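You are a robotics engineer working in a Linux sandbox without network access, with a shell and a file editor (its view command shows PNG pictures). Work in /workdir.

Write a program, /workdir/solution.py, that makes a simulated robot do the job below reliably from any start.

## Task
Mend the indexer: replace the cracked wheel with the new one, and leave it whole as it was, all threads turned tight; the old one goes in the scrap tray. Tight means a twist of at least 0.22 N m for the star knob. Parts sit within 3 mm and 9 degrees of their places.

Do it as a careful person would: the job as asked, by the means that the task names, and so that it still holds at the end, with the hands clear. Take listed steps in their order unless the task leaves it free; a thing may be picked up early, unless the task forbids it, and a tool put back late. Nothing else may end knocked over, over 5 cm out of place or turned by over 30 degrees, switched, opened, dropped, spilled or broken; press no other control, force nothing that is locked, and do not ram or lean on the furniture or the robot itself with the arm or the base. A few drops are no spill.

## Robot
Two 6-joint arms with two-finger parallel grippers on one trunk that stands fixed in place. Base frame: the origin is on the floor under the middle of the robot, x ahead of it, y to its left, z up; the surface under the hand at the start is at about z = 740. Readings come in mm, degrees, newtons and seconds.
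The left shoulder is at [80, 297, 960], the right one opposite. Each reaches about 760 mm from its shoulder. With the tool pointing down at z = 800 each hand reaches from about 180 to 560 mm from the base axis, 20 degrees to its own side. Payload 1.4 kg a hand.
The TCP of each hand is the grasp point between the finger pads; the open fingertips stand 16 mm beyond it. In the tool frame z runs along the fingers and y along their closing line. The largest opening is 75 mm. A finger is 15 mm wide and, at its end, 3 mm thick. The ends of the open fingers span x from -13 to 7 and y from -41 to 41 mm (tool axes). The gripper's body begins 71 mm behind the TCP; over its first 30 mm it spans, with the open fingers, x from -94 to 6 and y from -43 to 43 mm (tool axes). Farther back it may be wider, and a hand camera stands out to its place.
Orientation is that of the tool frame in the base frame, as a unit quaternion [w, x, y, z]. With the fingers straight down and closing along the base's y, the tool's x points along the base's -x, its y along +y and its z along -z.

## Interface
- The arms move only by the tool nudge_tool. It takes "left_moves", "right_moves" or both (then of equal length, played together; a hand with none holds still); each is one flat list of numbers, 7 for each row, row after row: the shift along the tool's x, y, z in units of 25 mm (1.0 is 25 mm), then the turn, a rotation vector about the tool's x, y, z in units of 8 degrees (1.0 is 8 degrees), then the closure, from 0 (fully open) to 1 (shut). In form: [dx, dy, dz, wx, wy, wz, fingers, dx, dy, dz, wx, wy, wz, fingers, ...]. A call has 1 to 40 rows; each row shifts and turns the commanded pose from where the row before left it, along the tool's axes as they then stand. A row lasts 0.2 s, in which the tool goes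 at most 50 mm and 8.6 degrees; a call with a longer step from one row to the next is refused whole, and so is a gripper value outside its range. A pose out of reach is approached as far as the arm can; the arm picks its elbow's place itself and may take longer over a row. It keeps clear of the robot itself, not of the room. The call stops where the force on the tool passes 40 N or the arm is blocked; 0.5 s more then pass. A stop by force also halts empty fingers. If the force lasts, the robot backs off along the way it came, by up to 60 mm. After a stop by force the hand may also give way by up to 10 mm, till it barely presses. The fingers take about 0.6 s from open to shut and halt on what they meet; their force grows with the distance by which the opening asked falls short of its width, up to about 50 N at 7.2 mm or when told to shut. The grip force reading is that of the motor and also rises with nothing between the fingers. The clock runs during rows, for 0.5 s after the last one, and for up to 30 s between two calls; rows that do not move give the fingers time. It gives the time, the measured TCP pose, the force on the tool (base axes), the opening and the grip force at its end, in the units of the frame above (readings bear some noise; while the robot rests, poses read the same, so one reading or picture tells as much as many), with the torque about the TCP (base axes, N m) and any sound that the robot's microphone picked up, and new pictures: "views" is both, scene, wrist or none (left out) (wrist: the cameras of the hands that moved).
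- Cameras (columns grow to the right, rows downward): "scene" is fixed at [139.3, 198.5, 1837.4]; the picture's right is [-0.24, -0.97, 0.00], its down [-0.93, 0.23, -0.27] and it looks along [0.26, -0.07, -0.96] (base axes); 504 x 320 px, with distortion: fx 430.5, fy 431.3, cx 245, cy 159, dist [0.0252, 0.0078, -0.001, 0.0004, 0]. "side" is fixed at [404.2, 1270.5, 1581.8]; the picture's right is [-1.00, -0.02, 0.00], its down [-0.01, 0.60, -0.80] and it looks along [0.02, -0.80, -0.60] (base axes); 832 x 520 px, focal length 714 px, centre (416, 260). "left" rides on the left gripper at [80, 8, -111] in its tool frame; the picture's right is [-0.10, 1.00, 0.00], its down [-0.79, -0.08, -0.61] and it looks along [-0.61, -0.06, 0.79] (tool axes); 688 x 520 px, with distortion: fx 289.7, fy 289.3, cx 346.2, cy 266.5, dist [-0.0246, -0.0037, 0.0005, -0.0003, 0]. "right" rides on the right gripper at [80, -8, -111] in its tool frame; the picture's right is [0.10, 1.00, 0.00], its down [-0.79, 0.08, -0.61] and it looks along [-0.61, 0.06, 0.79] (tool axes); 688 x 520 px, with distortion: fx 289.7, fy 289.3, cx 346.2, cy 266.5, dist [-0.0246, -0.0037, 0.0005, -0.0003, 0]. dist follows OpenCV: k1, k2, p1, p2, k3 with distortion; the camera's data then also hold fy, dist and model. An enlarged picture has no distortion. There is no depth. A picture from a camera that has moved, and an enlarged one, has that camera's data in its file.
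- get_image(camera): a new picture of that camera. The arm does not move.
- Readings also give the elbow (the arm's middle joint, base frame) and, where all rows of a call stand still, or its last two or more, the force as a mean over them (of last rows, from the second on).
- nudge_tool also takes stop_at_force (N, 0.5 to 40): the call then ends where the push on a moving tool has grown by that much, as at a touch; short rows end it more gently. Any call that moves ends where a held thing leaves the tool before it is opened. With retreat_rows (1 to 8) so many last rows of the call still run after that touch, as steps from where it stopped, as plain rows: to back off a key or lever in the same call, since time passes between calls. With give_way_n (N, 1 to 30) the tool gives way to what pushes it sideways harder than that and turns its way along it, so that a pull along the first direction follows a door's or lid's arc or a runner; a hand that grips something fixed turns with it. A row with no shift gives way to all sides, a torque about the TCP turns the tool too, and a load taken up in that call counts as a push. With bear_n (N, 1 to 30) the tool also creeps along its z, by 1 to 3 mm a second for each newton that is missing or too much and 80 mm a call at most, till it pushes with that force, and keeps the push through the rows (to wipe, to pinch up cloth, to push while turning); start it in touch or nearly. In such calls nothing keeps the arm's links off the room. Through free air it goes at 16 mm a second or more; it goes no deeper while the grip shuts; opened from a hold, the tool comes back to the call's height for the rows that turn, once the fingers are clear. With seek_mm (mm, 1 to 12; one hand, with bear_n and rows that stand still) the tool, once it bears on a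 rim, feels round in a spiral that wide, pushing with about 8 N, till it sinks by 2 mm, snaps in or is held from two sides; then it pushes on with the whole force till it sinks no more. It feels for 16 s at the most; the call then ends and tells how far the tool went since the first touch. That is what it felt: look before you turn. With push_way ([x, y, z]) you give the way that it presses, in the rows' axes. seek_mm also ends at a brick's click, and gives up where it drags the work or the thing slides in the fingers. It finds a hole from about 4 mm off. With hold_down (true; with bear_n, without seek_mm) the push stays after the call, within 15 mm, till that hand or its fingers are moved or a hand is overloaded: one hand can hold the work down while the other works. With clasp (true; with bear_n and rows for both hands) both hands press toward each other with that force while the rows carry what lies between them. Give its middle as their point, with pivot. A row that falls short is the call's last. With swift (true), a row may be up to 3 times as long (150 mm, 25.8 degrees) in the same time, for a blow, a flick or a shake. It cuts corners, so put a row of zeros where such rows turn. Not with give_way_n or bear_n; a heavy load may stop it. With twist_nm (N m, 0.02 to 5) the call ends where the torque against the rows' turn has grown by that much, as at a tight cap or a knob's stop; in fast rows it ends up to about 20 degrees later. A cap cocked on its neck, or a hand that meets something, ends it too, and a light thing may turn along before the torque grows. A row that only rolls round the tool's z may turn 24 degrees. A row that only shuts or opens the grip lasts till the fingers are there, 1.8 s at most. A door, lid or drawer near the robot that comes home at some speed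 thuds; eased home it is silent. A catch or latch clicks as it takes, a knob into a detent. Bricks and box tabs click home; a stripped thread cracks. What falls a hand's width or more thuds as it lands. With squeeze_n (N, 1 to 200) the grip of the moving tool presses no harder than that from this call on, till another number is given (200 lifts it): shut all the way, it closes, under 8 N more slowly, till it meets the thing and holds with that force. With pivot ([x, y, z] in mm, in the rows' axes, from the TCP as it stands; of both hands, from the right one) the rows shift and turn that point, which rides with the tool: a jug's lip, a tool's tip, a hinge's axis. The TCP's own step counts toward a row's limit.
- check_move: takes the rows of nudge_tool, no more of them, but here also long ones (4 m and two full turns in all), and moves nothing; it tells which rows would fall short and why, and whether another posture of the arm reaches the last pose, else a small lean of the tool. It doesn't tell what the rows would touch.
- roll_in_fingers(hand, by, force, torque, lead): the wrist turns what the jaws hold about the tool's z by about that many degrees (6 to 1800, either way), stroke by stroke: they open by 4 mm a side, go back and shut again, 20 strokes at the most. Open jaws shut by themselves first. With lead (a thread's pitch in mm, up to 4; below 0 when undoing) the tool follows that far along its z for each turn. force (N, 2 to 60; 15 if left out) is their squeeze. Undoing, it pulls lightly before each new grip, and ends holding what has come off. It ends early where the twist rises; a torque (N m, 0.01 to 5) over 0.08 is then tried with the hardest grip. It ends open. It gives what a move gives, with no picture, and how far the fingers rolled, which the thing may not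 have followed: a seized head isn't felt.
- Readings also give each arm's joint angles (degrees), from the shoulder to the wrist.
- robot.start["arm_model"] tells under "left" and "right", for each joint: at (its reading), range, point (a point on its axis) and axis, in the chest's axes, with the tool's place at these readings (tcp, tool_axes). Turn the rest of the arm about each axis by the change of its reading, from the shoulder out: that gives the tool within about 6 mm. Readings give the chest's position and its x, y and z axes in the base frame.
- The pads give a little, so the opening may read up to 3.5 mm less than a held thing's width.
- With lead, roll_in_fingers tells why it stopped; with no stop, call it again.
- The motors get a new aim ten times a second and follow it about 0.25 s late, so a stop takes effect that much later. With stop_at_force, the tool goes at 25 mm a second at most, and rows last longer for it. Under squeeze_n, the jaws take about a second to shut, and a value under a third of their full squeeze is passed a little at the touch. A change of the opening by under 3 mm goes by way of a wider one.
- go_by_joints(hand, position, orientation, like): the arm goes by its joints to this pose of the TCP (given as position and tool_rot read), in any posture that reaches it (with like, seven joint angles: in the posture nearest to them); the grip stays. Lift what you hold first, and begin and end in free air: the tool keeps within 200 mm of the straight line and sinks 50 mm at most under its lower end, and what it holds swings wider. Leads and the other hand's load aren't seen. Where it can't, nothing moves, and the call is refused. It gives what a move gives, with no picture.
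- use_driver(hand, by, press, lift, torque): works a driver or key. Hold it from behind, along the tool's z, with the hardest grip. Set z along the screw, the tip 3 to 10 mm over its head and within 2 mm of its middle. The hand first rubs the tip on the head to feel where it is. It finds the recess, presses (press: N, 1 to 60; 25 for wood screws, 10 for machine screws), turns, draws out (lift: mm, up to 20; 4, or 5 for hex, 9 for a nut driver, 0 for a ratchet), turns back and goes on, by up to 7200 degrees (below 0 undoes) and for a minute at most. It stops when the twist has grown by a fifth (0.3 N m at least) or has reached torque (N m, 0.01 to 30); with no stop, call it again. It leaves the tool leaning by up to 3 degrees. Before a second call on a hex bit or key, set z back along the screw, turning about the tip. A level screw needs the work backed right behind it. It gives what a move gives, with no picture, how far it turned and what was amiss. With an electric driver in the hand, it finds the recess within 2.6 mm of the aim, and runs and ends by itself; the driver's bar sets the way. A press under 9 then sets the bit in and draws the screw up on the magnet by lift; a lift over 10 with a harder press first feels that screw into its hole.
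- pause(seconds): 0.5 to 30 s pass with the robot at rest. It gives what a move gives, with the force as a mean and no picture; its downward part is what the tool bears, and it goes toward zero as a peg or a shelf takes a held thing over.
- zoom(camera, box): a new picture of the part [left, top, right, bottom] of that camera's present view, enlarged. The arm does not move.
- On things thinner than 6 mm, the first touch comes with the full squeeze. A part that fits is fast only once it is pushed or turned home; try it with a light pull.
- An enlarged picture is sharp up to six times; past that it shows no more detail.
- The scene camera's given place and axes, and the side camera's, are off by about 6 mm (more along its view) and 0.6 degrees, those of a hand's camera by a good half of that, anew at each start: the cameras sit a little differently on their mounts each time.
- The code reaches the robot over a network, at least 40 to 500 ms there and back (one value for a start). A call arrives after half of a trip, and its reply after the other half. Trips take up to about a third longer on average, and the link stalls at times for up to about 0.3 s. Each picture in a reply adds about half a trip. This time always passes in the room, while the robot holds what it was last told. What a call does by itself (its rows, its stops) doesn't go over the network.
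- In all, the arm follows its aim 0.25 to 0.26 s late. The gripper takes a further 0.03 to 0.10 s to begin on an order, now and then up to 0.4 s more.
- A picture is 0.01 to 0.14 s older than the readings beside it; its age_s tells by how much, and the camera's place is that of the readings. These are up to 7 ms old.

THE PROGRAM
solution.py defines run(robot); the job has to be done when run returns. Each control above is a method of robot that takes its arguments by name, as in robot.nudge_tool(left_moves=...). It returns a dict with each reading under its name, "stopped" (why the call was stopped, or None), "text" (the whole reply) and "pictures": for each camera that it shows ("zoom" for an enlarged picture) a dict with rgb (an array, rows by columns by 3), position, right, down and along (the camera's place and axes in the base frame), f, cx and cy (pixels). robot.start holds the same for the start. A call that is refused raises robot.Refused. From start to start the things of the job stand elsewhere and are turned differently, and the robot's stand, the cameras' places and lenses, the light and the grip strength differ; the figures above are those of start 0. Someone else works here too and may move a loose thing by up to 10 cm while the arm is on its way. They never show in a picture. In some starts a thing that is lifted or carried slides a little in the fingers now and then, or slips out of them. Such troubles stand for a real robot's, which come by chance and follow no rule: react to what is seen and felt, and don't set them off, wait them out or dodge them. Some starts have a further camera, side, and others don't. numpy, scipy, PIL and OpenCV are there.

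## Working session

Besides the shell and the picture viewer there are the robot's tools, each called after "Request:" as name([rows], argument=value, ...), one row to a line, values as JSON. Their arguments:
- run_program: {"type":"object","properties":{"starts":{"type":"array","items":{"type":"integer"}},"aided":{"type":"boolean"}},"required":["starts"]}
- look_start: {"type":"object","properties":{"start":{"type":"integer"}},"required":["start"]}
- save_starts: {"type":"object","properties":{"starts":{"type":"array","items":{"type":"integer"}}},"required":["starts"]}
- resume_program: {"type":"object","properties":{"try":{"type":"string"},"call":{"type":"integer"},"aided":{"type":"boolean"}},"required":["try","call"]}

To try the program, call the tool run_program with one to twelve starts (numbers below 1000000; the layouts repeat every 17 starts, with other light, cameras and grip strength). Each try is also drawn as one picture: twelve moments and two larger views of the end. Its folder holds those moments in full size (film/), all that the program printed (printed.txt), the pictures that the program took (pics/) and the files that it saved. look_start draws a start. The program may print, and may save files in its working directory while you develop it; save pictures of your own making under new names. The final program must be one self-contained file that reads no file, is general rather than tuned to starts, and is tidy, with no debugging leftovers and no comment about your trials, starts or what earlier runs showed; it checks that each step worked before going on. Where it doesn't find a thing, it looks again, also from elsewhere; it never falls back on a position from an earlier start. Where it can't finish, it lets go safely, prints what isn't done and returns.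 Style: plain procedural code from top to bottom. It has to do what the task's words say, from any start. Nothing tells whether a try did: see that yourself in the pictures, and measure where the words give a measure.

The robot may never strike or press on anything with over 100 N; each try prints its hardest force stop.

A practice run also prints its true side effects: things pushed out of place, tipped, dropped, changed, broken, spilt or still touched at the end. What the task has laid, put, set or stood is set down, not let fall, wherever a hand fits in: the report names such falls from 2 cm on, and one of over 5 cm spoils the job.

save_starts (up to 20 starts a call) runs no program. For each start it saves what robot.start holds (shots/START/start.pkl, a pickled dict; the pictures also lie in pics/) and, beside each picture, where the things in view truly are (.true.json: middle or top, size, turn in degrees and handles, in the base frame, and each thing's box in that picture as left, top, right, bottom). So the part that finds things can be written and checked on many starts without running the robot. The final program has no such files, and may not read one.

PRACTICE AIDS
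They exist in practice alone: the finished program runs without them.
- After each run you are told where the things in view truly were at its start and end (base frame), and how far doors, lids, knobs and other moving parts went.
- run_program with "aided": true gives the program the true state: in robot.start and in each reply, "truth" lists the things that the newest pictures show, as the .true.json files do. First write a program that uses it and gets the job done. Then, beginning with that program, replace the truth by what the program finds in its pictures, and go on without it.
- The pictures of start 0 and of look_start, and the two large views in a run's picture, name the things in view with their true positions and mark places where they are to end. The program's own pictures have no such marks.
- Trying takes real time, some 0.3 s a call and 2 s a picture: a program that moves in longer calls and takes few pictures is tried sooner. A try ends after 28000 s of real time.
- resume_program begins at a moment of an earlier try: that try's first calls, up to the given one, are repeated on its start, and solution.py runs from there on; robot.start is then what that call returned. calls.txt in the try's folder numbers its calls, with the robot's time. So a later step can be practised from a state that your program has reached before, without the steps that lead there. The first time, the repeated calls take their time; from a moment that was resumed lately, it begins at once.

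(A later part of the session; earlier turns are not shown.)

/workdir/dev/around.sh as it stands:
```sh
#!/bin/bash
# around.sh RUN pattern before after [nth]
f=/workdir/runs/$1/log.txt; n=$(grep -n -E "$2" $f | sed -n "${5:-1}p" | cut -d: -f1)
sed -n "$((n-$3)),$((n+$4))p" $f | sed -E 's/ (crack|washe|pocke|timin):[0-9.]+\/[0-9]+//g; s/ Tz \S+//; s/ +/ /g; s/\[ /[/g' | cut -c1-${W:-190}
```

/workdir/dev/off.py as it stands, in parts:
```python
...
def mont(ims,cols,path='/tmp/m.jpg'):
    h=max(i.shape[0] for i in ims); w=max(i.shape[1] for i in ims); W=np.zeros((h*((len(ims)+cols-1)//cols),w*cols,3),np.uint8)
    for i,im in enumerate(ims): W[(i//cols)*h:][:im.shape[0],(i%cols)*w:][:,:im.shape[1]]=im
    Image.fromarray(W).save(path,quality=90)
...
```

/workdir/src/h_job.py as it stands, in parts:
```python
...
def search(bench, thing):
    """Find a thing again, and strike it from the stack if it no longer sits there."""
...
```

Request:
run_program(starts=[70,71,72,73,74,75,76,77,78,79,80,81], aided=true)

```text
start 70: the program ran to its end; ended at 2363 s after 850 calls; force stops 0; side effects: none; picture: runs/029_start70/film.png
truly, at the start (base frame, mm): indexer base middle [361.0, 176.0, 806.0], turned -61.0 degrees; new wheel middle [400.0, 571.0, 753.0], turned 19.0 degrees; pocket wheel middle [361.0, 176.0, 830.0], turned -61.0 degrees; timing cam middle [361.0, 176.0, 845.0], turned -61.0 degrees; clamp washer middle [361.0, 176.0, 854.0], turned -61.0 degrees; star knob middle [361.0, 176.0, 867.0], turned -61.0 degrees; cracked wheel middle [361.0, 176.0, 799.0], turned -61.0 degrees; scrap tray top [387.0, -55.0, 744.0], turned -95.0 degrees; scrap tray middle [387.0, -55.0, 754.0], turned -95.0 degrees; spares tray middle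 [400.0, 550.0, 745.0], turned -121.0 degrees; indexer leaflet middle [707.0, 193.0, 873.0], turned -107.0 degrees
truly, at the end (base frame, mm): indexer base middle [361.0, 176.0, 806.0], turned -61.0 degrees; new wheel middle [361.0, 176.0, 799.0], turned -61.0 degrees; pocket wheel middle [361.0, 176.0, 830.0], turned -61.0 degrees; timing cam middle [361.0, 176.0, 845.0], turned -61.0 degrees; clamp washer middle [361.0, 176.0, 854.0], turned -16.0 degrees; star knob middle [305.0, 345.0, 760.0], turned 105.0 degrees; cracked wheel middle [387.0, -53.0, 753.0], turned 29.0 degrees; scrap tray top [387.0, -55.0, 744.0], turned -95.0 degrees; spares tray middle [400.0, 550.0, 745.0], turned -121.0 degrees; scrap tray middle [387.0, -55.0, 754.0], turned -95.0 degrees
KNOB after roll 180
Trouble: the left hand falls short of [299. 347. 785.]
CALL BUDGET USED UP

start 71: the program ran to its end; ended at 1714 s after 823 calls; force stops 0; side effects: none; picture: runs/029_start71/film.png
truly, at the start (base frame, mm): indexer base middle [459.0, 99.0, 806.0], turned -127.0 degrees; new wheel middle [515.0, 463.0, 753.0], turned -54.0 degrees; wheel spacer middle [459.0, 99.0, 815.0], turned -127.0 degrees; pocket wheel middle [459.0, 99.0, 830.0], turned -127.0 degrees; timing cam middle [459.0, 99.0, 845.0], turned -127.0 degrees; clamp washer middle [459.0, 99.0, 854.0], turned -127.0 degrees; star knob middle [459.0, 99.0, 867.0], turned -127.0 degrees; cracked wheel middle [459.0, 99.0, 799.0], turned -127.0 degrees; scrap tray top [467.0, -146.0, 744.0], turned -86.0 degrees; scrap tray middle [467.0, -146.0, 754.0], turned -86.0 degrees; spares tray middle [539.0, 470.0, 745.0], turned -81.0 degrees
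truly, at the end (base frame, mm): indexer base middle [459.0, 99.0, 806.0], turned -127.0 degrees; new wheel middle [459.0, 99.0, 799.0], turned -128.0 degrees; wheel spacer middle [459.0, 99.0, 815.0], turned -120.0 degrees; pocket wheel middle [459.0, 99.0, 830.0], turned -130.0 degrees; timing cam middle [459.0, 99.0, 844.0], turned -133.0 degrees; clamp washer middle [460.0, 98.0, 853.0], turned 141.0 degrees; star knob middle [459.0, 99.0, 867.0], turned -177.0 degrees; cracked wheel middle [470.0, -150.0, 753.0], turned -179.0 degrees; scrap tray top [467.0, -146.0, 744.0], turned -86.0 degrees; spares tray middle [539.0, 470.0, 745.0], turned -81.0 degrees; scrap tray middle [467.0, -146.0, 754.0], turned -86.0 degrees
Trouble: the new wheel is not where it was
KNOB after roll 180
Trouble: the left hand falls short of [306. 270. 803.]
Trouble: the fingers missed the star knob
KNOB after roll 0
Trouble: the star knob sticks on the shaft
The indexer is mended.

start 72: the program ran to its end; ended at 1541 s after 850 calls; force stops 1, the hardest at 46 N; side effects: none; picture: runs/029_start72/film.png
truly, at the start (base frame, mm): indexer base middle [416.0, 225.0, 806.0], turned -105.0 degrees; new wheel middle [386.0, 460.0, 753.0], turned 32.0 degrees; pocket wheel middle [416.0, 225.0, 830.0], turned -105.0 degrees; timing cam middle [416.0, 225.0, 845.0], turned -105.0 degrees; clamp washer middle [416.0, 225.0, 854.0], turned -105.0 degrees; star knob middle [416.0, 225.0, 867.0], turned -105.0 degrees; cracked wheel middle [416.0, 225.0, 799.0], turned -105.0 degrees; scrap tray top [358.0, -46.0, 744.0], turned -97.0 degrees; scrap tray middle [358.0, -46.0, 754.0], turned -97.0 degrees; spares tray middle [380.0, 487.0, 745.0],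 turned -61.0 degrees
truly, at the end (base frame, mm): indexer base middle [416.0, 225.0, 806.0], turned -105.0 degrees; new wheel middle [550.0, 117.0, 749.0], turned 60.0 degrees; wheel spacer middle [293.0, 391.0, 746.0], turned 90.0 degrees; pocket wheel middle [279.0, 648.0, 749.0], turned -90.0 degrees; timing cam middle [274.0, 285.0, 745.0], turned -45.0 degrees; clamp washer middle [509.0, 368.0, 744.0], turned -108.0 degrees; star knob middle [434.0, 381.0, 760.0], turned -17.0 degrees; cracked wheel middle [354.0, -27.0, 753.0], turned -135.0 degrees; scrap tray top [358.0, -46.0, 744.0], turned -97.0 degrees; indexer leaflet middle [740.0, 228.0, 873.0], turned -102.0 degrees; scrap tray middle [358.0, -46.0, 754.0], turned -97.0 degrees; spares tray middle [380.0, 487.0, 745.0], turned -61.0 degrees
Trouble: the fingers missed the star knob
CALL BUDGET USED UP

start 73: the program ran to its end; ended at 1103 s after 656 calls; force stops 0; side effects: none; picture: runs/029_start73/film.png
truly, at the start (base frame, mm): indexer base middle [336.0, 207.0, 806.0], turned -62.0 degrees; new wheel middle [418.0, 411.0, 753.0], turned -136.0 degrees; pocket wheel middle [336.0, 207.0, 830.0], turned -62.0 degrees; timing cam middle [336.0, 207.0, 845.0], turned -62.0 degrees; clamp washer middle [336.0, 207.0, 854.0], turned -62.0 degrees; star knob middle [336.0, 207.0, 867.0], turned -62.0 degrees; cracked wheel middle [336.0, 207.0, 799.0], turned -62.0 degrees; scrap tray top [396.0, -123.0, 744.0], turned -57.0 degrees; scrap tray middle [396.0, -123.0, 754.0], turned -57.0 degrees; spares tray middle [407.0, 429.0, 745.0], turned -92.0 degrees
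truly, at the end (base frame, mm): indexer base middle [336.0, 207.0, 806.0], turned -62.0 degrees; new wheel middle [335.0, 207.0, 799.0], turned 117.0 degrees; pocket wheel middle [336.0, 207.0, 830.0], turned -66.0 degrees; timing cam middle [336.0, 207.0, 844.0], turned -68.0 degrees; clamp washer middle [335.0, 207.0, 853.0], turned -53.0 degrees; star knob middle [336.0, 207.0, 867.0], turned 168.0 degrees; cracked wheel middle [379.0, -95.0, 753.0], turned -148.0 degrees; scrap tray top [396.0, -123.0, 744.0], turned -57.0 degrees; spares tray middle [407.0, 429.0, 745.0], turned -92.0 degrees; scrap tray middle [396.0, -123.0, 754.0], turned -57.0 degrees
KNOB after roll 180
KNOB after roll 0
The indexer is mended.

start 74: the program ran to its end; ended at 1211 s after 662 calls; force stops 0; side effects: none; picture: runs/029_start74/film.png
truly, at the start (base frame, mm): indexer base middle [373.0, 224.0, 806.0], turned -75.0 degrees; new wheel middle [385.0, 447.0, 753.0], turned 80.0 degrees; wheel spacer middle [373.0, 224.0, 815.0], turned -75.0 degrees; pocket wheel middle [373.0, 224.0, 830.0], turned -75.0 degrees; timing cam middle [373.0, 224.0, 845.0], turned -75.0 degrees; clamp washer middle [373.0, 224.0, 854.0], turned -75.0 degrees; star knob middle [373.0, 224.0, 867.0], turned -75.0 degrees; cracked wheel middle [373.0, 224.0, 799.0], turned -75.0 degrees; scrap tray top [336.0, -22.0, 744.0], turned -89.0 degrees; spares tray middle [387.0, 474.0, 745.0], turned -107.0 degrees; scrap tray middle [336.0, -22.0, 754.0], turned -89.0 degrees; indexer leaflet middle [656.0, 170.0, 873.0], turned -98.0 degrees
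truly, at the end (base frame, mm): indexer base middle [373.0, 224.0, 806.0], turned -75.0 degrees; new wheel middle [373.0, 224.0, 799.0], turned 15.0 degrees; wheel spacer middle [373.0, 223.0, 815.0], turned -93.0 degrees; pocket wheel middle [373.0, 224.0, 830.0], turned -78.0 degrees; timing cam middle [373.0, 224.0, 844.0], turned -81.0 degrees; clamp washer middle [372.0, 224.0, 853.0], turned -159.0 degrees; star knob middle [373.0, 224.0, 867.0], turned 125.0 degrees; cracked wheel middle [336.0, -19.0, 753.0], turned -1.0 degrees; scrap tray top [336.0, -22.0, 744.0], turned -89.0 degrees; spares tray middle [387.0, 474.0, 745.0], turned -107.0 degrees; indexer leaflet middle [656.0, 170.0, 873.0], turned -98.0 degrees; scrap tray middle [336.0, -22.0, 754.0], turned -89.0 degrees
Trouble: the washer is not where it was
Trouble: the fingers missed the star knob
The indexer is mended.

start 75: the program ran to its end; ended at 965 s after 575 calls; force stops 0; side effects: none; picture: runs/029_start75/film.png
truly, at the start (base frame, mm): indexer base middle [382.0, 173.0, 806.0], turned -67.0 degrees; new wheel middle [513.0, 410.0, 753.0], turned -85.0 degrees; pocket wheel middle [382.0, 173.0, 830.0], turned -67.0 degrees; timing cam middle [382.0, 173.0, 845.0], turned -67.0 degrees; clamp washer middle [382.0, 173.0, 854.0], turned -67.0 degrees; star knob middle [382.0, 173.0, 867.0], turned -67.0 degrees; cracked wheel middle [382.0, 173.0, 799.0], turned -67.0 degrees; scrap tray top [453.0, -140.0, 744.0], turned -83.0 degrees; scrap tray middle [453.0, -140.0, 754.0], turned -83.0 degrees; spares tray middle [505.0, 409.0, 745.0], turned -85.0 degrees
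truly, at the end (base frame, mm): indexer base middle [382.0, 173.0, 806.0], turned -67.0 degrees; new wheel middle [382.0, 173.0, 799.0], turned -157.0 degrees; pocket wheel middle [382.0, 173.0, 830.0], turned -70.0 degrees; timing cam middle [382.0, 173.0, 844.0], turned -73.0 degrees; clamp washer middle [381.0, 174.0, 853.0], turned -80.0 degrees; star knob middle [382.0, 173.0, 867.0], turned 151.0 degrees; cracked wheel middle [454.0, -146.0, 753.0], turned -105.0 degrees; scrap tray top [453.0, -140.0, 744.0], turned -83.0 degrees; spares tray middle [505.0, 409.0, 745.0], turned -85.0 degrees; scrap tray middle [453.0, -140.0, 754.0], turned -83.0 degrees
Trouble: the washer slipped out of the left hand
Trouble: the left hand falls short of [312. 347. 811.]
The indexer is mended.

start 76: the program ran to its end; ended at 1881 s after 850 calls; force stops 0; side effects: none; picture: runs/029_start76/film.png
truly, at the start (base frame, mm): indexer base middle [481.0, 110.0, 806.0], turned -124.0 degrees; new wheel middle [571.0, 470.0, 753.0], turned -77.0 degrees; wheel spacer middle [481.0, 110.0, 815.0], turned -124.0 degrees; pocket wheel middle [481.0, 110.0, 830.0], turned -124.0 degrees; timing cam middle [481.0, 110.0, 845.0], turned -124.0 degrees; clamp washer middle [481.0, 110.0, 854.0], turned -124.0 degrees; star knob middle [481.0, 110.0, 867.0], turned -124.0 degrees; cracked wheel middle [481.0, 110.0, 799.0], turned -124.0 degrees; scrap tray top [550.0, -134.0, 744.0], turned -73.0 degrees; scrap tray middle [550.0, -134.0, 754.0], turned -73.0 degrees; spares tray middle [572.0, 478.0, 745.0], turned -55.0 degrees
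truly, at the end (base frame, mm): indexer base middle [481.0, 111.0, 806.0], turned -124.0 degrees; new wheel middle [481.0, 111.0, 799.0], turned -124.0 degrees; wheel spacer middle [482.0, 110.0, 815.0], turned 132.0 degrees; pocket wheel middle [481.0, 111.0, 830.0], turned -128.0 degrees; timing cam middle [481.0, 110.0, 845.0], turned -124.0 degrees; clamp washer middle [482.0, 111.0, 854.0], turned -3.0 degrees; star knob middle [481.0, 111.0, 868.0], turned -56.0 degrees; cracked wheel middle [559.0, -135.0, 753.0], turned 180.0 degrees; scrap tray top [550.0, -134.0, 744.0], turned -73.0 degrees; scrap tray middle [550.0, -134.0, 754.0], turned -73.0 degrees; indexer leaflet middle [853.0, 78.0, 873.0], turned -69.0 degrees; spares tray middle [572.0, 478.0, 745.0], turned -55.0 degrees
Trouble: the cracked wheel is not where it was
Trouble: the fingers do not come down beside the new wheel
Trouble: the spacer could not be lined up with the shaft
KNOB after roll 180
CALL BUDGET USED UP

start 77: the program ran to its end; ended at 483 s after 147 calls; force stops 0; side effects: none; picture: runs/029_start77/film.png
truly, at the start (base frame, mm): indexer base middle [310.0, 81.0, 806.0], turned -41.0 degrees; new wheel middle [418.0, 410.0, 753.0], turned -78.0 degrees; pocket wheel middle [310.0, 81.0, 830.0], turned -41.0 degrees; timing cam middle [310.0, 81.0, 845.0], turned -41.0 degrees; clamp washer middle [310.0, 81.0, 854.0], turned -41.0 degrees; star knob middle [310.0, 81.0, 867.0], turned -41.0 degrees; cracked wheel middle [310.0, 81.0, 799.0], turned -41.0 degrees; scrap tray top [361.0, -150.0, 744.0], turned -98.0 degrees; scrap tray middle [361.0, -150.0, 754.0], turned -98.0 degrees; spares tray middle [410.0, 408.0, 745.0], turned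 -78.0 degrees
truly, at the end (base frame, mm): indexer base middle [310.0, 81.0, 806.0], turned -41.0 degrees; new wheel middle [418.0, 410.0, 753.0], turned -78.0 degrees; pocket wheel middle [310.0, 81.0, 830.0], turned -41.0 degrees; timing cam middle [310.0, 81.0, 845.0], turned -41.0 degrees; clamp washer middle [310.0, 81.0, 854.0], turned -41.0 degrees; star knob middle [310.0, 81.0, 867.0], turned -41.0 degrees; cracked wheel middle [310.0, 81.0, 799.0], turned -41.0 degrees; scrap tray top [361.0, -150.0, 744.0], turned -98.0 degrees; spares tray middle [410.0, 408.0, 745.0], turned -78.0 degrees; scrap tray middle [361.0, -150.0, 754.0], turned -98.0 degrees
Trouble: the indexer was not found
Trouble: the indexer was not found
Trouble: the indexer was not found
Trouble: the indexer was not found
Not done: the cracked wheel is not in the scrap tray, the new wheel is not on the shaft

start 78: the program ran to its end; ended at 1157 s after 688 calls; force stops 0; side effects: none; picture: runs/029_start78/film.png
truly, at the start (base frame, mm): indexer base middle [458.0, 163.0, 806.0], turned -143.0 degrees; new wheel middle [524.0, 526.0, 753.0], turned -162.0 degrees; pocket wheel middle [458.0, 163.0, 830.0], turned -143.0 degrees; timing cam middle [458.0, 163.0, 845.0], turned -143.0 degrees; clamp washer middle [458.0, 163.0, 854.0], turned -143.0 degrees; star knob middle [458.0, 163.0, 867.0], turned -143.0 degrees; cracked wheel middle [458.0, 163.0, 799.0], turned -143.0 degrees; scrap tray top [499.0, -98.0, 744.0], turned -120.0 degrees; scrap tray middle [499.0, -98.0, 754.0], turned -120.0 degrees; spares tray middle [547.0, 512.0, 745.0], turned -73.0 degrees
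truly, at the end (base frame, mm): indexer base middle [458.0, 163.0, 806.0], turned -143.0 degrees; new wheel middle [458.0, 163.0, 799.0], turned 126.0 degrees; pocket wheel middle [458.0, 163.0, 830.0], turned -147.0 degrees; timing cam middle [458.0, 163.0, 844.0], turned -149.0 degrees; clamp washer middle [458.0, 162.0, 853.0], turned -173.0 degrees; star knob middle [458.0, 163.0, 867.0], turned 62.0 degrees; cracked wheel middle [495.0, -108.0, 753.0], turned 76.0 degrees; scrap tray top [499.0, -98.0, 744.0], turned -120.0 degrees; spares tray middle [547.0, 512.0, 745.0], turned -73.0 degrees; scrap tray middle [499.0, -98.0, 754.0], turned -120.0 degrees
Trouble: the cracked wheel slipped out of the left hand
Trouble: the fingers missed the star knob
Trouble: the star knob is not where it was
The indexer is mended.

start 79: the program ran to its end; ended at 1428 s after 696 calls; force stops 0; side effects: none; picture: runs/029_start79/film.png
truly, at the start (base frame, mm): indexer base middle [426.0, 139.0, 806.0], turned -90.0 degrees; new wheel middle [557.0, 444.0, 753.0], turned -108.0 degrees; pocket wheel middle [426.0, 139.0, 830.0], turned -90.0 degrees; timing cam middle [426.0, 139.0, 845.0], turned -90.0 degrees; clamp washer middle [426.0, 139.0, 854.0], turned -90.0 degrees; star knob middle [426.0, 139.0, 867.0], turned -90.0 degrees; cracked wheel middle [426.0, 139.0, 799.0], turned -90.0 degrees; scrap tray top [506.0, -186.0, 744.0], turned -91.0 degrees; scrap tray middle [506.0, -186.0, 754.0], turned -91.0 degrees; spares tray middle [536.0, 477.0, 745.0], turned -113.0 degrees
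truly, at the end (base frame, mm): indexer base middle [425.0, 139.0, 806.0], turned -91.0 degrees; new wheel middle [425.0, 138.0, 799.0], turned -1.0 degrees; pocket wheel middle [425.0, 139.0, 830.0], turned -94.0 degrees; timing cam middle [425.0, 139.0, 844.0], turned -96.0 degrees; clamp washer middle [425.0, 139.0, 853.0], turned -130.0 degrees; star knob middle [425.0, 139.0, 867.0], turned 91.0 degrees; cracked wheel middle [504.0, -187.0, 753.0], turned -60.0 degrees; scrap tray top [506.0, -186.0, 744.0], turned -91.0 degrees; spares tray middle [537.0, 477.0, 745.0], turned -113.0 degrees; scrap tray middle [506.0, -186.0, 754.0], turned -91.0 degrees
KNOB after roll 180
KNOB after roll 0
The indexer is mended.

start 80: the program ran to its end; ended at 1764 s after 850 calls; force stops 0; side effects: none; picture: runs/029_start80/film.png
truly, at the start (base frame, mm): indexer base middle [426.0, 52.0, 806.0], turned -44.0 degrees; new wheel middle [401.0, 329.0, 753.0], turned 158.0 degrees; pocket wheel middle [426.0, 52.0, 830.0], turned -44.0 degrees; timing cam middle [426.0, 52.0, 845.0], turned -44.0 degrees; clamp washer middle [426.0, 52.0, 854.0], turned -44.0 degrees; star knob middle [426.0, 52.0, 867.0], turned -44.0 degrees; cracked wheel middle [426.0, 52.0, 799.0], turned -44.0 degrees; scrap tray top [407.0, -219.0, 744.0], turned -105.0 degrees; scrap tray middle [407.0, -219.0, 754.0], turned -105.0 degrees; spares tray middle [428.0, 309.0, 745.0], turned -80.0 degrees
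truly, at the end (base frame, mm): indexer base middle [426.0, 52.0, 806.0], turned -44.0 degrees; new wheel middle [426.0, 52.0, 799.0], turned 45.0 degrees; wheel spacer middle [293.0, -53.0, 746.0], turned -45.0 degrees; pocket wheel middle [286.0, 239.0, 749.0], turned -135.0 degrees; timing cam middle [551.0, 147.0, 745.0], turned -14.0 degrees; clamp washer middle [479.0, 194.0, 744.0], turned -134.0 degrees; star knob middle [306.0, 311.0, 760.0], turned -90.0 degrees; cracked wheel middle [409.0, -224.0, 753.0], turned -75.0 degrees; scrap tray top [407.0, -219.0, 744.0], turned -105.0 degrees; spares tray middle [428.0, 309.0, 745.0], turned -80.0 degrees; scrap tray middle [407.0, -219.0, 754.0], turned -105.0 degrees; indexer leaflet middle [712.0, 104.0, 873.0], turned -99.0 degrees
Trouble: the new wheel is not where it was
Trouble: the left hand falls short of [289. 312. 774.]
CALL BUDGET USED UP

start 81: the program ran to its end; ended at 645 s after 341 calls; force stops 0; side effects: sw spacer is still touched; picture: runs/029_start81/film.png
truly, at the start (base frame, mm): indexer base middle [358.0, 26.0, 806.0], turned -141.0 degrees; new wheel middle [351.0, 265.0, 753.0], turned 15.0 degrees; pocket wheel middle [358.0, 26.0, 830.0], turned -141.0 degrees; timing cam middle [358.0, 26.0, 845.0], turned -141.0 degrees; clamp washer middle [358.0, 26.0, 854.0], turned -141.0 degrees; star knob middle [358.0, 26.0, 867.0], turned -141.0 degrees; cracked wheel middle [358.0, 26.0, 799.0], turned -141.0 degrees; scrap tray top [406.0, -250.0, 744.0], turned -79.0 degrees; scrap tray middle [406.0, -250.0, 754.0], turned -79.0 degrees; spares tray middle [384.0, 263.0, 745.0], turned -78.0 degrees; indexer leaflet middle [664.0, -6.0, 873.0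], turned -88.0 degrees
truly, at the end (base frame, mm): indexer base middle [358.0, 26.0, 806.0], turned -141.0 degrees; new wheel middle [358.0, 26.0, 799.0], turned 39.0 degrees; wheel spacer middle [483.0, 92.0, 898.0], turned 13.0 degrees; pocket wheel middle [420.0, 455.0, 749.0], turned -136.0 degrees; timing cam middle [306.0, 406.0, 745.0], turned -152.0 degrees; clamp washer middle [276.0, 144.0, 744.0], turned -75.0 degrees; star knob middle [469.0, 143.0, 750.0], turned -153.0 degrees; cracked wheel middle [397.0, -254.0, 753.0], turned 74.0 degrees; scrap tray top [406.0, -250.0, 744.0], turned -79.0 degrees; indexer leaflet middle [664.0, -6.0, 873.0], turned -88.0 degrees; spares tray middle [384.0, 263.0, 745.0], turned -78.0 degrees; scrap tray middle [406.0, -250.0, 754.0], turned -79.0 degrees
Trouble: the spacer is not seen well in the hand
Trouble: the spacer does not come down to its place
Trouble: there is no room on the table for the spacer
Trouble: there is no room on the table for the spacer
Trouble: there is no room on the table for the spacer
Trouble: there is no room on the table for the spacer
Trouble: there is no room on the table for the spacer
Not done: the spacer is not on the shaft, the pocket wheel is not on the shaft, the timing cam is not on the shaft, the washer is not on the shaft, the star knob is not on the shaft
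```

```bash
cd /workdir; for s in 72 77 81 76; do echo "--- $s"; grep -E '^(=====|TROUBLE|KNOB)' runs/029_start$s/log.txt | cut -c1-90 | head -40 | tr '\n' '|'; echo; done
```

```text
--- 72
===== get_ready cpu 1|===== set_aside star knob left cpu 22|===== set_aside washer left cpu 40|===== set_aside timing cam left cpu 45|===== set_aside pocket wheel left cpu 49|===== set_aside spacer left cpu 53|===== scrap cpu 56|===== put_on new wheel cpu 63|===== put_on spacer cpu 69|===== put_on pocket wheel cpu 76|===== put_on timing cam cpu 82|===== put_on washer cpu 89|===== put_on star knob cpu 97|===== FLIP|TROUBLE the fingers missed the star knob|===== search star knob cpu 100|===== set_aside washer left cpu 504|===== set_aside timing cam left cpu 509|===== set_aside pocket wheel left cpu 514|===== set_aside spacer left cpu 519|===== set_aside new wheel left cpu 522|===== put_on new wheel cpu 528|===== set_aside new wheel left cpu 534|===== put_on new wheel cpu 539|
--- 77
===== get_ready cpu 1|TROUBLE the indexer was not found|===== get_ready cpu 29|TROUBLE the indexer was not found|===== get_ready cpu 56|TROUBLE the indexer was not found|===== get_ready cpu 82|TROUBLE the indexer was not found|
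--- 81
===== get_ready cpu 1|===== set_aside star knob left cpu 24|===== set_aside washer left cpu 42|===== set_aside timing cam left cpu 47|===== set_aside pocket wheel left cpu 51|===== set_aside spacer left cpu 55|===== scrap cpu 59|===== put_on new wheel cpu 67|===== put_on spacer cpu 72|TROUBLE the spacer is not seen well in the hand|TROUBLE the spacer does not come down to its place|TROUBLE there is no room on the table for the spacer|TROUBLE there is no room on the table for the spacer|TROUBLE there is no room on the table for the spacer|TROUBLE there is no room on the table for the spacer|TROUBLE there is no room on the table for the spacer|
--- 76
===== get_ready cpu 1|===== set_aside star knob left cpu 23|===== set_aside washer left cpu 42|===== set_aside timing cam left cpu 46|===== set_aside pocket wheel left cpu 49|===== set_aside spacer left cpu 53|===== scrap cpu 56|===== scrap cpu 64|TROUBLE the cracked wheel is not where it was|===== search cracked wheel cpu 76|===== scrap cpu 79|===== put_on new wheel cpu 89|TROUBLE the fingers do not come down beside the new wheel|===== put_on new wheel cpu 92|===== put_on spacer cpu 99|TROUBLE the spacer could not be lined up with the shaft|===== put_on spacer cpu 109|===== put_on pocket wheel cpu 119|===== put_on timing cam cpu 129|===== put_on washer cpu 137|===== put_on star knob cpu 149|===== FLIP|KNOB after roll ([342.0, 292.0, 750.0], 180)|===== search star knob cpu 152|===== put_on star knob cpu 157|===== fasten cpu 173|
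```

```bash
cd /workdir && head -40 runs/029_start77/log.txt | cut -c1-200
```

```text
STATE 0 call 0
===== get_ready cpu 1
c1 t=3.4 r travel<go_over<stand_by<take_over [ 312.7 -390.9  965.8] yaw -20 lean 0.1 F [4.7, 0.0, 1.3] Tz -0.01 gap 75.0 
c2 t=5.5 l travel<go_over<find_indexer<get_ready [352.  130.6 964.1] yaw -30 lean 0.8 F [-5.6, 3.4, -1.9] Tz 0.02 gap 75.2 
  fit1 calibrate_camera<find_indexer<get_ready<worked dT [0. 0. 0. 0. 0. 0.] finge:0.99/71 [352.   130.6  964.1  150.45 179.2 ] in [0. 0. 0.] 
  sightings pocket wheel 821.0 0.05@[322.  48.] 0.03@[327. 100.] 0.02@[143.  -1.]
c5 t=10.9 l travel<go_over<find_indexer<get_ready [400.7 270.3 966.2] yaw -5 lean 0.6 F [2.4, -0.5, -0.2] Tz 0.05 gap 75.2 
  sightings pocket wheel 821.0 0.07@[333.  68.] 0.04@[357. 123.] 0.03@[305. 113.]
c7 t=16.9 l travel<go_over<find_indexer<get_ready [252.7  22.  966.9] yaw -55 lean 0.5 F [0.0, -1.0, 2.2] Tz 0.01 gap 75.2 
  sightings pocket wheel 821.0 0.03@[336. -72.] 0.03@[  64. -337.] 0.02@[310.  79.]
c9 t=23.8 l travel<go_over<find_indexer<get_ready [379.8 420.6 964.3] yaw 21 lean 0.5 F [-2.3, -0.9, -0.6] Tz -0.03 gap 75.2 
  sightings pocket wheel 821.0 0.02@[326. 162.] 0.01@[373. 188.] 0.01@[319. 217.]
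c11 t=31.7 l travel<go_over<find_indexer<get_ready [114.1 -35.4 969.2] yaw -81 lean 1.3 F [1.6, -3.1, 1.3] Tz -0.05 gap 75.2 
  sightings pocket wheel 821.0 0.04@[292.  77.] 0.04@[ -79. -116.] 0.03@[276.  25.]
c13 t=40.0 l travel<go_over<find_indexer<get_ready [303.9 545.  966.2] yaw 45 lean 0.8 F [1.1, 1.2, 2.4] Tz 0.02 gap 75.2 
  sightings pocket wheel 821.0 0.01@[592. 345.] 0.01@[658. 367.] 0.01@[386. 440.]
c15 t=47.4 l travel<go_over<find_indexer<get_ready [397.8 102.8 971.7] yaw -30 lean 1.1 F [-7.2, 4.4, -4.1] Tz 0.03 gap 75.2 
  sightings pocket wheel 821.0 0.03@[324.  44.] 0.03@[294.  96.] 0.03@[372. -90.]
c17 t=52.6 l travel<go_over<find_indexer<get_ready [451.  266.5 968.9] yaw -5 lean 0.6 F [-0.9, 0.6, 1.9] Tz 0.02 gap 75.2 
  sightings pocket wheel 821.0 0.07@[351.  80.] 0.04@[310. 113.] 0.02@[320.  37.]
c19 t=58.8 l travel<go_over<find_indexer<get_ready [282.7 -20.8 971.7] yaw -55 lean 1.1 F [-0.6, 0.5, 1.1] Tz -0.02 gap 75.2 
  sightings pocket wheel 821.0 0.03@[347. -86.] 0.03@[  54. -398.] 0.02@[283. -83.]
c21 t=66.0 l travel<go_over<find_indexer<get_ready [426.4 436.1 961.4] yaw 20 lean 1.0 F [4.5, 2.0, 3.0] Tz 0.0 gap 75.2 
  sightings pocket wheel 821.0 0.02@[406. 414.] 0.01@[659. 225.] 0.01@[609.  98.]
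c23 t=74.1 l travel<go_over<find_indexer<get_ready [125.7 -83.8 966.5] yaw -80 lean 0.6 F [-0.3, 2.7, -0.8] Tz 0.0 gap 75.2 
  sightings pocket wheel 821.0 0.03@[ -99. -107.] 0.03@[ 126. -185.] 0.03@[ 121. -119.]
c25 t=83.0 l travel<go_over<find_indexer<get_ready [331.7 579.7 960.8] yaw 45 lean 1.2 F [5.5, 4.5, 2.1] Tz 0.05 gap 75.2 
  sightings pocket wheel 821.0 0.01@[396. 449.] 0.01@[592. 357.] 0.01@[665. 367.]
c27 t=89.8 l travel<go_over<find_indexer<get_ready [285.6 165.  966.6] yaw -30 lean 0.3 F [5.0, -2.6, 1.1] Tz -0.07 gap 75.2 
  sightings pocket wheel 821.0 0.12@[312.  88.] 0.03@[310. 145.] 0.03@[312.  36.]
c29 t=94.2 l travel<go_over<find_indexer<get_ready [318.1 278.8 967.3] yaw -5 lean 0.6 F [3.0, -0.6, 2.1] Tz 0.08 gap 75.2 
  sightings pocket wheel 821.0 0.08@[339.  82.] 0.05@[310. 139.] 0.03@[282.  82.]
c31 t=99.4 l travel<go_over<find_indexer<get_ready [209.6  88.3 962.2] yaw -54 lean 0.4 F [-1.1, 2.2, 1.3] Tz 0.06 gap 75.2 
  sightings pocket wheel 821.0 0.04@[307. 102.] 0.03@[323.  53.] 0.03@[328. -51.]
c33 t=105.6 l travel<go_over<find_indexer<get_ready [305.4 392.2 967.5] yaw 20 lean 1.1 F [0.8, -1.1, -2.8] Tz 0.05 gap 75.2 
  sightings pocket wheel 821.0 0.08@[319. 123.] 0.05@[322. 175.] 0.03@[270. 175.]
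c35 t=112.9 l travel<go_over<find_indexer<get_ready [105.   46.2 961.4] yaw -79 lean 1.0 F [-0.1, 1.2, 0.1] Tz 0.01 gap 75.2 
  sightings pocket wheel 821.0 0.06@[288. 111.] 0.03@[-69. -38.] 0.03@[340.  97.]
c37 t=121.1 l travel<go_over<find_indexer<get_ready [245.2 488.1 969.4] yaw 45 lean 1.3 F [2.4, 2.1, 0.5] Tz 0.03 gap 75.2 
  sightings pocket wheel 821.0 0.01@[346. 426.] 0.01@[625. 263.] 0.01@[611. 331.]
```

```bash
cd /workdir && ls runs/029_start77/pics | head; python3 - <<'E'
exec(open('dev/off.py').read())
fs=sorted(glob.glob('runs/029_start77/pics/*left.*g'))[:6]
print(fs)
mont([np.array(Image.open(f).convert('RGB').resize((516,390))) for f in fs],3)
E
```

```text
000_left.json
000_left.png
000_right.json
000_right.png
000_scene.json
000_scene.png
000_side.json
000_side.png
004_zoom.json
004_zoom.png
['runs/029_start77/pics/000_left.png', 'runs/029_start77/pics/005_left.png', 'runs/029_start77/pics/008_left.png', 'runs/029_start77/pics/011_left.png', 'runs/029_start77/pics/014_left.png', 'runs/029_start77/pics/017_left.png']
```

View /tmp/m.jpg

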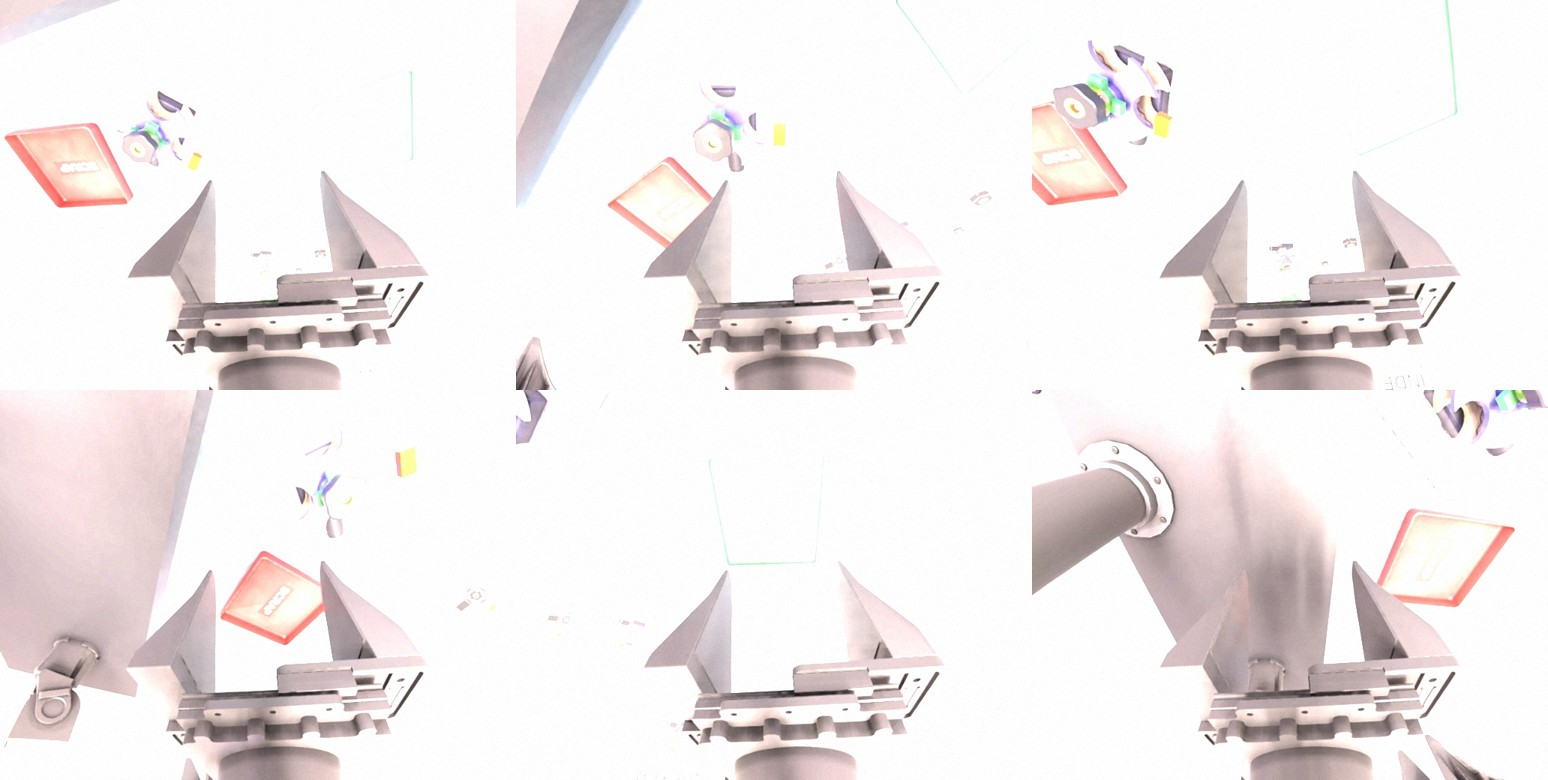

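```bash
cd /workdir && python3 - <<'E'
exec(open('dev/off.py').read())
fs=sorted(glob.glob('runs/029_start77/pics/000_*.png'))
mont([np.array(Image.open(f).convert('RGB').resize((600,420))) for f in fs],2)
import os,re
seen={}
for d in sorted(glob.glob('runs/*_start*'))+sorted(glob.glob('shots/*')):
    s=int(re.search(r'(\d+)$',d)[1])
    if s in seen or not os.path.exists(d+'/pics/000_left.png'): continue
    r=[]
    for c in ('left','right','scene'):
        im=np.array(Image.open(f'{d}/pics/000_{c}.png').convert('RGB')); h=im.shape[0]
        im=im[:h//2] if c!='scene' else im
        r+= [int(np.median(im[...,1])), int(100*(im.max(2)>=250).mean())]
    seen[s]=r
print(len(seen))
print(' '.join(f'{s}:{r[0]}/{r[1]},{r[2]}/{r[3]},{r[4]}/{r[5]}' for s,r in sorted(seen.items(),key=lambda x:-x[1][0])))
E
```

```text
71
77:255/92,115/0,115/1 31:177/4,148/0,160/12 0:171/1,108/0,123/3 12:166/3,124/0,137/3 33:164/2,106/0,111/5 66:157/3,136/1,128/7 60:156/4,137/1,123/5 74:156/0,121/0,161/3 17:151/1,124/0,129/2 35:148/2,128/1,121/0 36:148/1,100/0,149/1 25:145/0,137/0,120/0 22:142/1,120/0,123/1 18:141/1,108/0,115/0 7:140/1,94/0,114/2 6:140/0,126/0,136/0 70:137/2,110/0,114/2 9:137/0,128/0,119/3 4:136/0,114/0,149/7 58:135/1,94/0,121/4 44:134/0,95/0,125/3 68:134/0,129/0,124/4 81:134/1,109/0,115/0 51:133/0,106/0,66/1 57:133/0,135/0,144/7 73:133/2,97/0,107/2 79:133/0,116/0,140/0 11:133/0,103/0,101/0 32:132/2,110/0,121/2 47:132/0,147/3,133/0 69:132/2,100/0,135/0 39:130/1,119/0,144/0 78:129/0,111/0,146/0 21:128/0,96/0,109/0 30:128/0,98/0,104/0 8:127/0,98/0,156/0 5:126/0,105/0,113/2 42:126/0,103/0,162/7 13:124/0,116/0,133/1 24:124/1,118/0,120/0 41:124/0,111/0,123/2 15:124/0,128/0,126/4 19:123/0,106/0,103/2 34:123/0,120/0,119/3 38:123/0,116/0,103/5 63:123/0,104/0,114/0 71:123/0,96/0,151/6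 23:120/0,119/0,102/0 65:120/0,89/0,124/0 26:119/0,101/0,122/6 45:119/0,102/0,124/4 72:119/0,130/0,113/0 3:119/0,94/0,125/3 80:118/0,95/0,116/3 1:118/0,110/0,106/0 14:118/0,116/0,120/0 52:116/0,109/0,119/0 54:113/0,111/0,127/7 76:113/0,87/0,133/0 20:112/0,88/0,124/3 75:112/1,106/0,111/2 59:111/0,90/0,114/0 2:109/0,96/0,102/2 29:109/0,114/0,114/0 28:108/0,87/0,107/4 10:108/0,75/0,101/0 37:107/0,94/0,128/0 16:106/0,96/0,123/0 61:104/0,85/0,129/0 27:103/0,104/0,124/4 67:85/0,88/0,109/1
```

View /tmp/m.jpg

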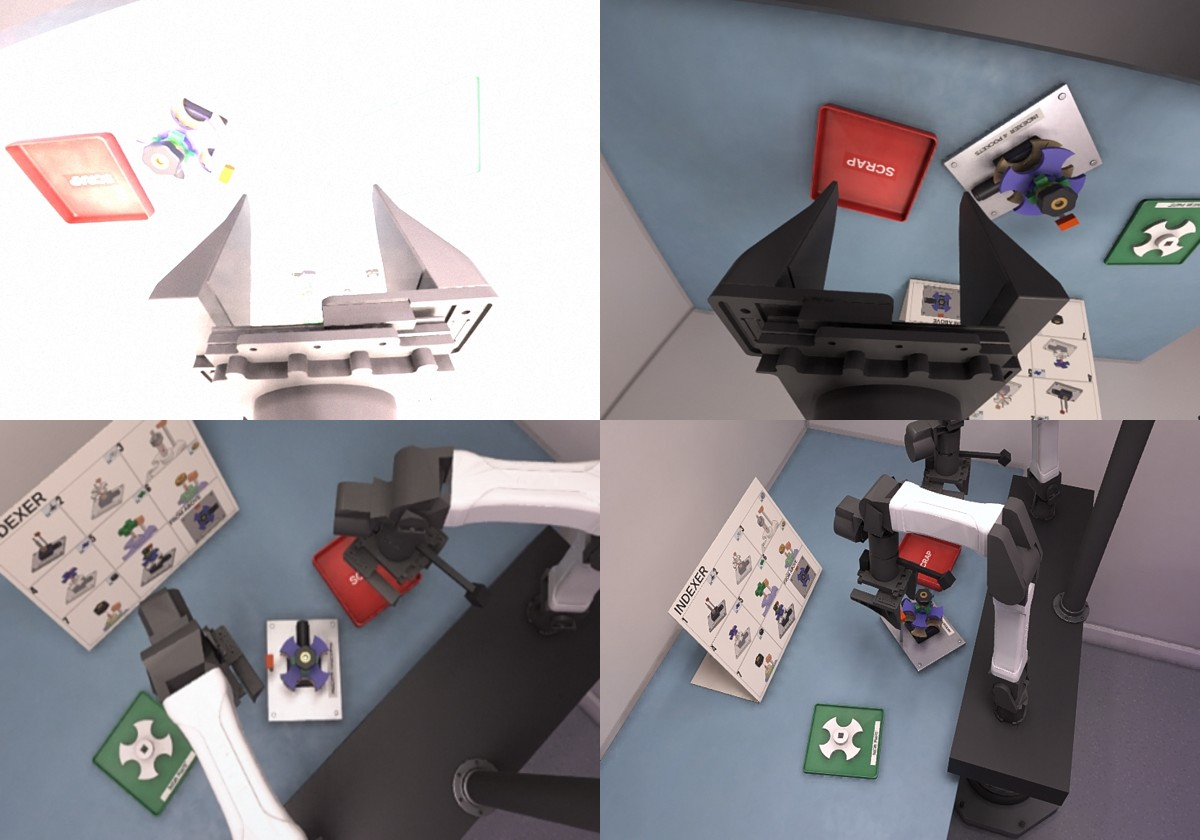

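Request:
save_starts(starts=[77,94,2000,2001,2002,2003,2004,2005,2006,2007,2008,2009,2010,2011,2012,2013,2014,2015,2016,2017])

```text
shots/77: start.pkl, pics/000_scene.true.json, pics/000_right.true.json, pics/000_left.true.json, pics/000_side.true.json
shots/94: start.pkl, pics/000_scene.true.json, pics/000_right.true.json, pics/000_left.true.json, pics/000_side.true.json
shots/2000: start.pkl, pics/000_scene.true.json, pics/000_right.true.json, pics/000_left.true.json, pics/000_side.true.json
shots/2001: start.pkl, pics/000_scene.true.json, pics/000_right.true.json, pics/000_left.true.json, pics/000_side.true.json
shots/2002: start.pkl, pics/000_scene.true.json, pics/000_right.true.json, pics/000_left.true.json, pics/000_side.true.json
shots/2003: start.pkl, pics/000_scene.true.json, pics/000_right.true.json, pics/000_left.true.json, pics/000_side.true.json
shots/2004: start.pkl, pics/000_scene.true.json, pics/000_right.true.json, pics/000_left.true.json, pics/000_side.true.json
shots/2005: start.pkl, pics/000_scene.true.json, pics/000_right.true.json, pics/000_left.true.json, pics/000_side.true.json
shots/2006: start.pkl, pics/000_scene.true.json, pics/000_right.true.json, pics/000_left.true.json, pics/000_side.true.json
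shots/2007: start.pkl, pics/000_scene.true.json, pics/000_right.true.json, pics/000_left.true.json, pics/000_side.true.json
shots/2008: start.pkl, pics/000_scene.true.json, pics/000_right.true.json, pics/000_left.true.json, pics/000_side.true.json
shots/2009: start.pkl, pics/000_scene.true.json, pics/000_right.true.json, pics/000_left.true.json, pics/000_side.true.json
shots/2010: start.pkl, pics/000_scene.true.json, pics/000_right.true.json, pics/000_left.true.json, pics/000_side.true.json
shots/2011: start.pkl, pics/000_scene.true.json, pics/000_right.true.json, pics/000_left.true.json, pics/000_side.true.json
shots/2012: start.pkl, pics/000_scene.true.json, pics/000_right.true.json, pics/000_left.true.json, pics/000_side.true.json
shots/2013: start.pkl, pics/000_scene.true.json, pics/000_right.true.json, pics/000_left.true.json, pics/000_side.true.json
shots/2014: start.pkl, pics/000_scene.true.json, pics/000_right.true.json, pics/000_left.true.json, pics/000_side.true.json
shots/2015: start.pkl, pics/000_scene.true.json, pics/000_right.true.json, pics/000_left.true.json, pics/000_side.true.json
shots/2016: start.pkl, pics/000_scene.true.json, pics/000_right.true.json, pics/000_left.true.json, pics/000_side.true.json
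shots/2017: start.pkl, pics/000_scene.true.json, pics/000_right.true.json, pics/000_left.true.json, pics/000_side.true.json
```

```bash
cd /workdir; cat > dev/expo.py <<'E'
import sys,numpy as np
from PIL import Image
out=[]
for s in sys.argv[1:]:
    r=[]
    for c in ('left','right','scene'):
        im=np.array(Image.open(f'shots/{s}/pics/000_{c}.png').convert('RGB')); h=im.shape[0]
        r.append(int(np.median(im[:h//2,:,1])))
    out.append(f'{s}:{r[0]},{r[1]},{r[2]}')
print(' '.join(out))
E
python3 dev/expo.py 77 94 $(seq 2000 2017)
```

```text
77:255,115,121 94:131,101,126 2000:124,125,123 2001:123,117,148 2002:122,104,128 2003:128,111,140 2004:149,105,129 2005:122,99,117 2006:130,94,112 2007:122,98,119 2008:170,137,134 2009:95,105,124 2010:143,111,127 2011:123,105,111 2012:155,134,137 2013:160,139,166 2014:109,111,122 2015:107,87,117 2016:89,86,103 2017:74,108,147
```

```bash
cd /workdir && python3 - <<'E'
from PIL import Image; import numpy as np, glob
for f in sorted(glob.glob('runs/029_start77/pics/*.png'))[:8]+sorted(glob.glob('runs/029_start77/pics/*.png'))[-3:]:
    im=np.array(Image.open(f).convert('RGB')); print(f[-14:],np.median(im[:260].reshape(-1,3),0),(im.min(2)>245).mean().round(2))
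E
cat runs/029_start77/pics/000_left.json | head -c 700; echo; W=210 dev/around.sh 029_start81 TROUBLE 22 16
```

```text
s/000_left.png [255. 255. 254.] 0.8
/000_right.png [106. 115. 128.] 0.0
/000_scene.png [110. 116. 126.] 0.02
s/000_side.png [135. 125. 134.] 0.01
s/004_zoom.png [255. 254. 254.] 0.65
s/005_left.png [254. 254. 254.] 0.76
s/008_left.png [255. 255. 255.] 0.8
s/011_left.png [253. 252. 252.] 0.55
s/180_left.png [255. 255. 255.] 0.84
s/182_left.png [254. 253. 253.] 0.59
s/184_left.png [255. 255. 255.] 0.86
{"position": [233.3, 247.1, 1117.8], "right": [0.1096, 0.994, 0.0046], "down": [0.7838, -0.0893, 0.6146], "along": [0.6113, -0.0638, -0.7889], "f": 289.7, "cx": 346.2, "cy": 266.5, "fy": 289.3, "dist": [-0.0246, -0.0037, 0.0005, -0.0003, 0], "model": "radial", "age_s": 0.099}
c311 t=585.9 l let_go<put_on<worked [357. 24.2 815.3] yaw 70 lean 0.1 F [-0.7, 0.7, 0.5] gap 32.7 
c312 t=587.1 l set_gap<let_go<put_on<worked [357.2 24.4 815.5] yaw 71 lean 0.1 F [0.7, -0.1, 0.2] gap 51.6 
c313 t=588.9 l move<put_on<worked [357.1 23.5 835.7] yaw 71 lean 0.3 F [0.3, 0.2, -3.1] gap 51.6 
 fit67 look<look_for<put_on<worked dT [0.73 0.95 -0.92 0.13 0.01 0.08] new w:0.90/311 index:0.85/277 [357.74 25.6 790.55 40.36 0.07] ERR [-0.5 -0.6 1. ] 0.1 true tilt 0
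STATE 8 call 315
===== put_on spacer cpu 72
c316 t=593.7 l move<rise<go_over<pick [357.5 25. 913.3] yaw 71 lean 0.1 F [-0.3, 0.9, -2.7] gap 51.6 
c317 t=597.1 l travel<go_over<pick<put_on [518.6 273.8 915.4] yaw 75 lean 0.2 F [-9.8, -0.6, -3.0] gap 51.6 
c318 t=598.4 l set_gap<pick<put_on<worked [518.2 273.6 915.7] yaw 75 lean 0.4 F [-10.8, -0.4, -2.3] gap 46.8 
c319 t=600.8 l move<pick<put_on<worked [531.8 272.2 798.2] yaw 75 lean 0.6 F [-1.0, -0.4, 2.3] gap 46.8 
 fit68 look<look_for<pick<put_on dT [-0.06 0.29 0.16 0.01 -0.03 0.01] space:0.92/143 [533.28 271.56 740.05 -165.18 0.01] ERR [2.3 -0.5 0.1] 0.0 true tilt 0
c322 t=604.2 l move<settle<pick<put_on [535. 272.8 781. ] yaw 75 lean 0.1 F [0.8, 0.2, 2.2] gap 46.8 
c323 t=606.1 l move<pick<put_on<worked [534.6 270.5 766.2] yaw 75 lean 0.2 F [-0.6, 0.4, 1.8] gap 46.8 
 fit69 look<look_for<pick<put_on dT [0.15 0.7 -0.18 0.02 -0.03 0.05] space:0.82/128 [533.23 271.49 740.48 -165.18 0.04] ERR [2.2 -0.5 0.5] 0.0 true tilt 0
c326 t=609.1 l move<settle<pick<put_on [534.7 271.4 761. ] yaw 75 lean 0.5 F [0.4, 0.5, 1.6] gap 46.8 
c327 t=610.3 l move<settle<pick<put_on [536.4 271.1 762.8] yaw 75 lean 0.4 F [-8.9, -0.5, 1.2] gap 46.8 
c328 t=611.5 l move<settle<pick<put_on [532.2 270.8 759.3] yaw 75 lean 0.3 F [3.4, 0.3, 0.3] gap 46.8 
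c329 t=612.8 l move<settle<pick<put_on [534.7 270.6 760.8] yaw 75 lean 0.4 F [-5.6, 0.4, -0.3] gap 46.8 
c330 t=614.4 l set_gap<grasp<pick<put_on [537.1 270.8 762.6] yaw 75 lean 0.6 F [-5.0, -0.7, 0.7] gap 27.8 
c331 t=619.1 l move<rise<lift<pick [529.5 271.8 912.4] yaw 75 lean 0.6 F [3.4, 0.4, -1.3] gap 27.8 
 fit70 look<check_load<lift<pick dT [0. 0. -0. -0. -0. -0.] space:0.19/25 [525.54 272.35 890.65 -165.09 0.49] in [0.55 4.11 22.21] ERR [-1.5 0.5 -1.4] 0.0 true tilt 0
 fit71 look<check_load<lift<pick dT [-0. 0. -0.01 -0. 0. -0. ] space:0.27/32 [526. 274.99 892.82 -165.1 0.74] in [-2.12 4.32 20.04] ERR [-0.9 3.2 0.8] 0.0 true tilt 0
TROUBLE the spacer is not seen well in the hand
c334 t=629.0 l travel<go_over<go_to_free_spot<park [485.5 103. 911.9] yaw -105 lean 1.5 F [6.0, -3.2, 0.2] gap 27.8 
c336 t=633.2 l move<set_down<park<recover [510.4 92.6 780.7] yaw -105 lean 1.4 F [-9.6, 5.0, -0.7] gap 27.8 
 fit72 look<set_down<park<recover dT [0. 0. 0. 0. -0. -0.] space:0.34/41 [514.17 88.62 760.74 15.2 0.3 ] in [-2.4 4.46 19.97] ERR [6.3 -1.9 0.7] 0.0 true tilt 2
 fit73 look<set_down<park<recover dT [-0.03 -0. 0.04 0. -0. 0.04] space:0.58/71 [514.16 100.31 771.62 14.8 8.03] in [8.76 1.34 9.03] ERR [6.2 8.9 11.6] 0.0 true tilt 2
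c339 t=637.8 l move<set_down<park<recover [510.3 84.3 761. ] yaw -105 lean 7.0 F [-0.2, -1.7, 8.3] gap 27.8 
c340 t=639.6 l move<set_down<park<recover [510.5 84.3 760.8] yaw -105 lean 7.0 F [3.1, -3.5, 6.7] gap 27.8 
TROUBLE the spacer does not come down to its place
c341 t=644.8 l move<rise<recover<worked [483.9 96.3 913.7] yaw -105 lean 6.9 F [-0.8, 1.1, -3.9] gap 27.8 
TROUBLE there is no room on the table for the spacer
TROUBLE there is no room on the table for the spacer
TROUBLE there is no room on the table for the spacer
TROUBLE there is no room on the table for the spacer
TROUBLE there is no room on the table for the spacer
```

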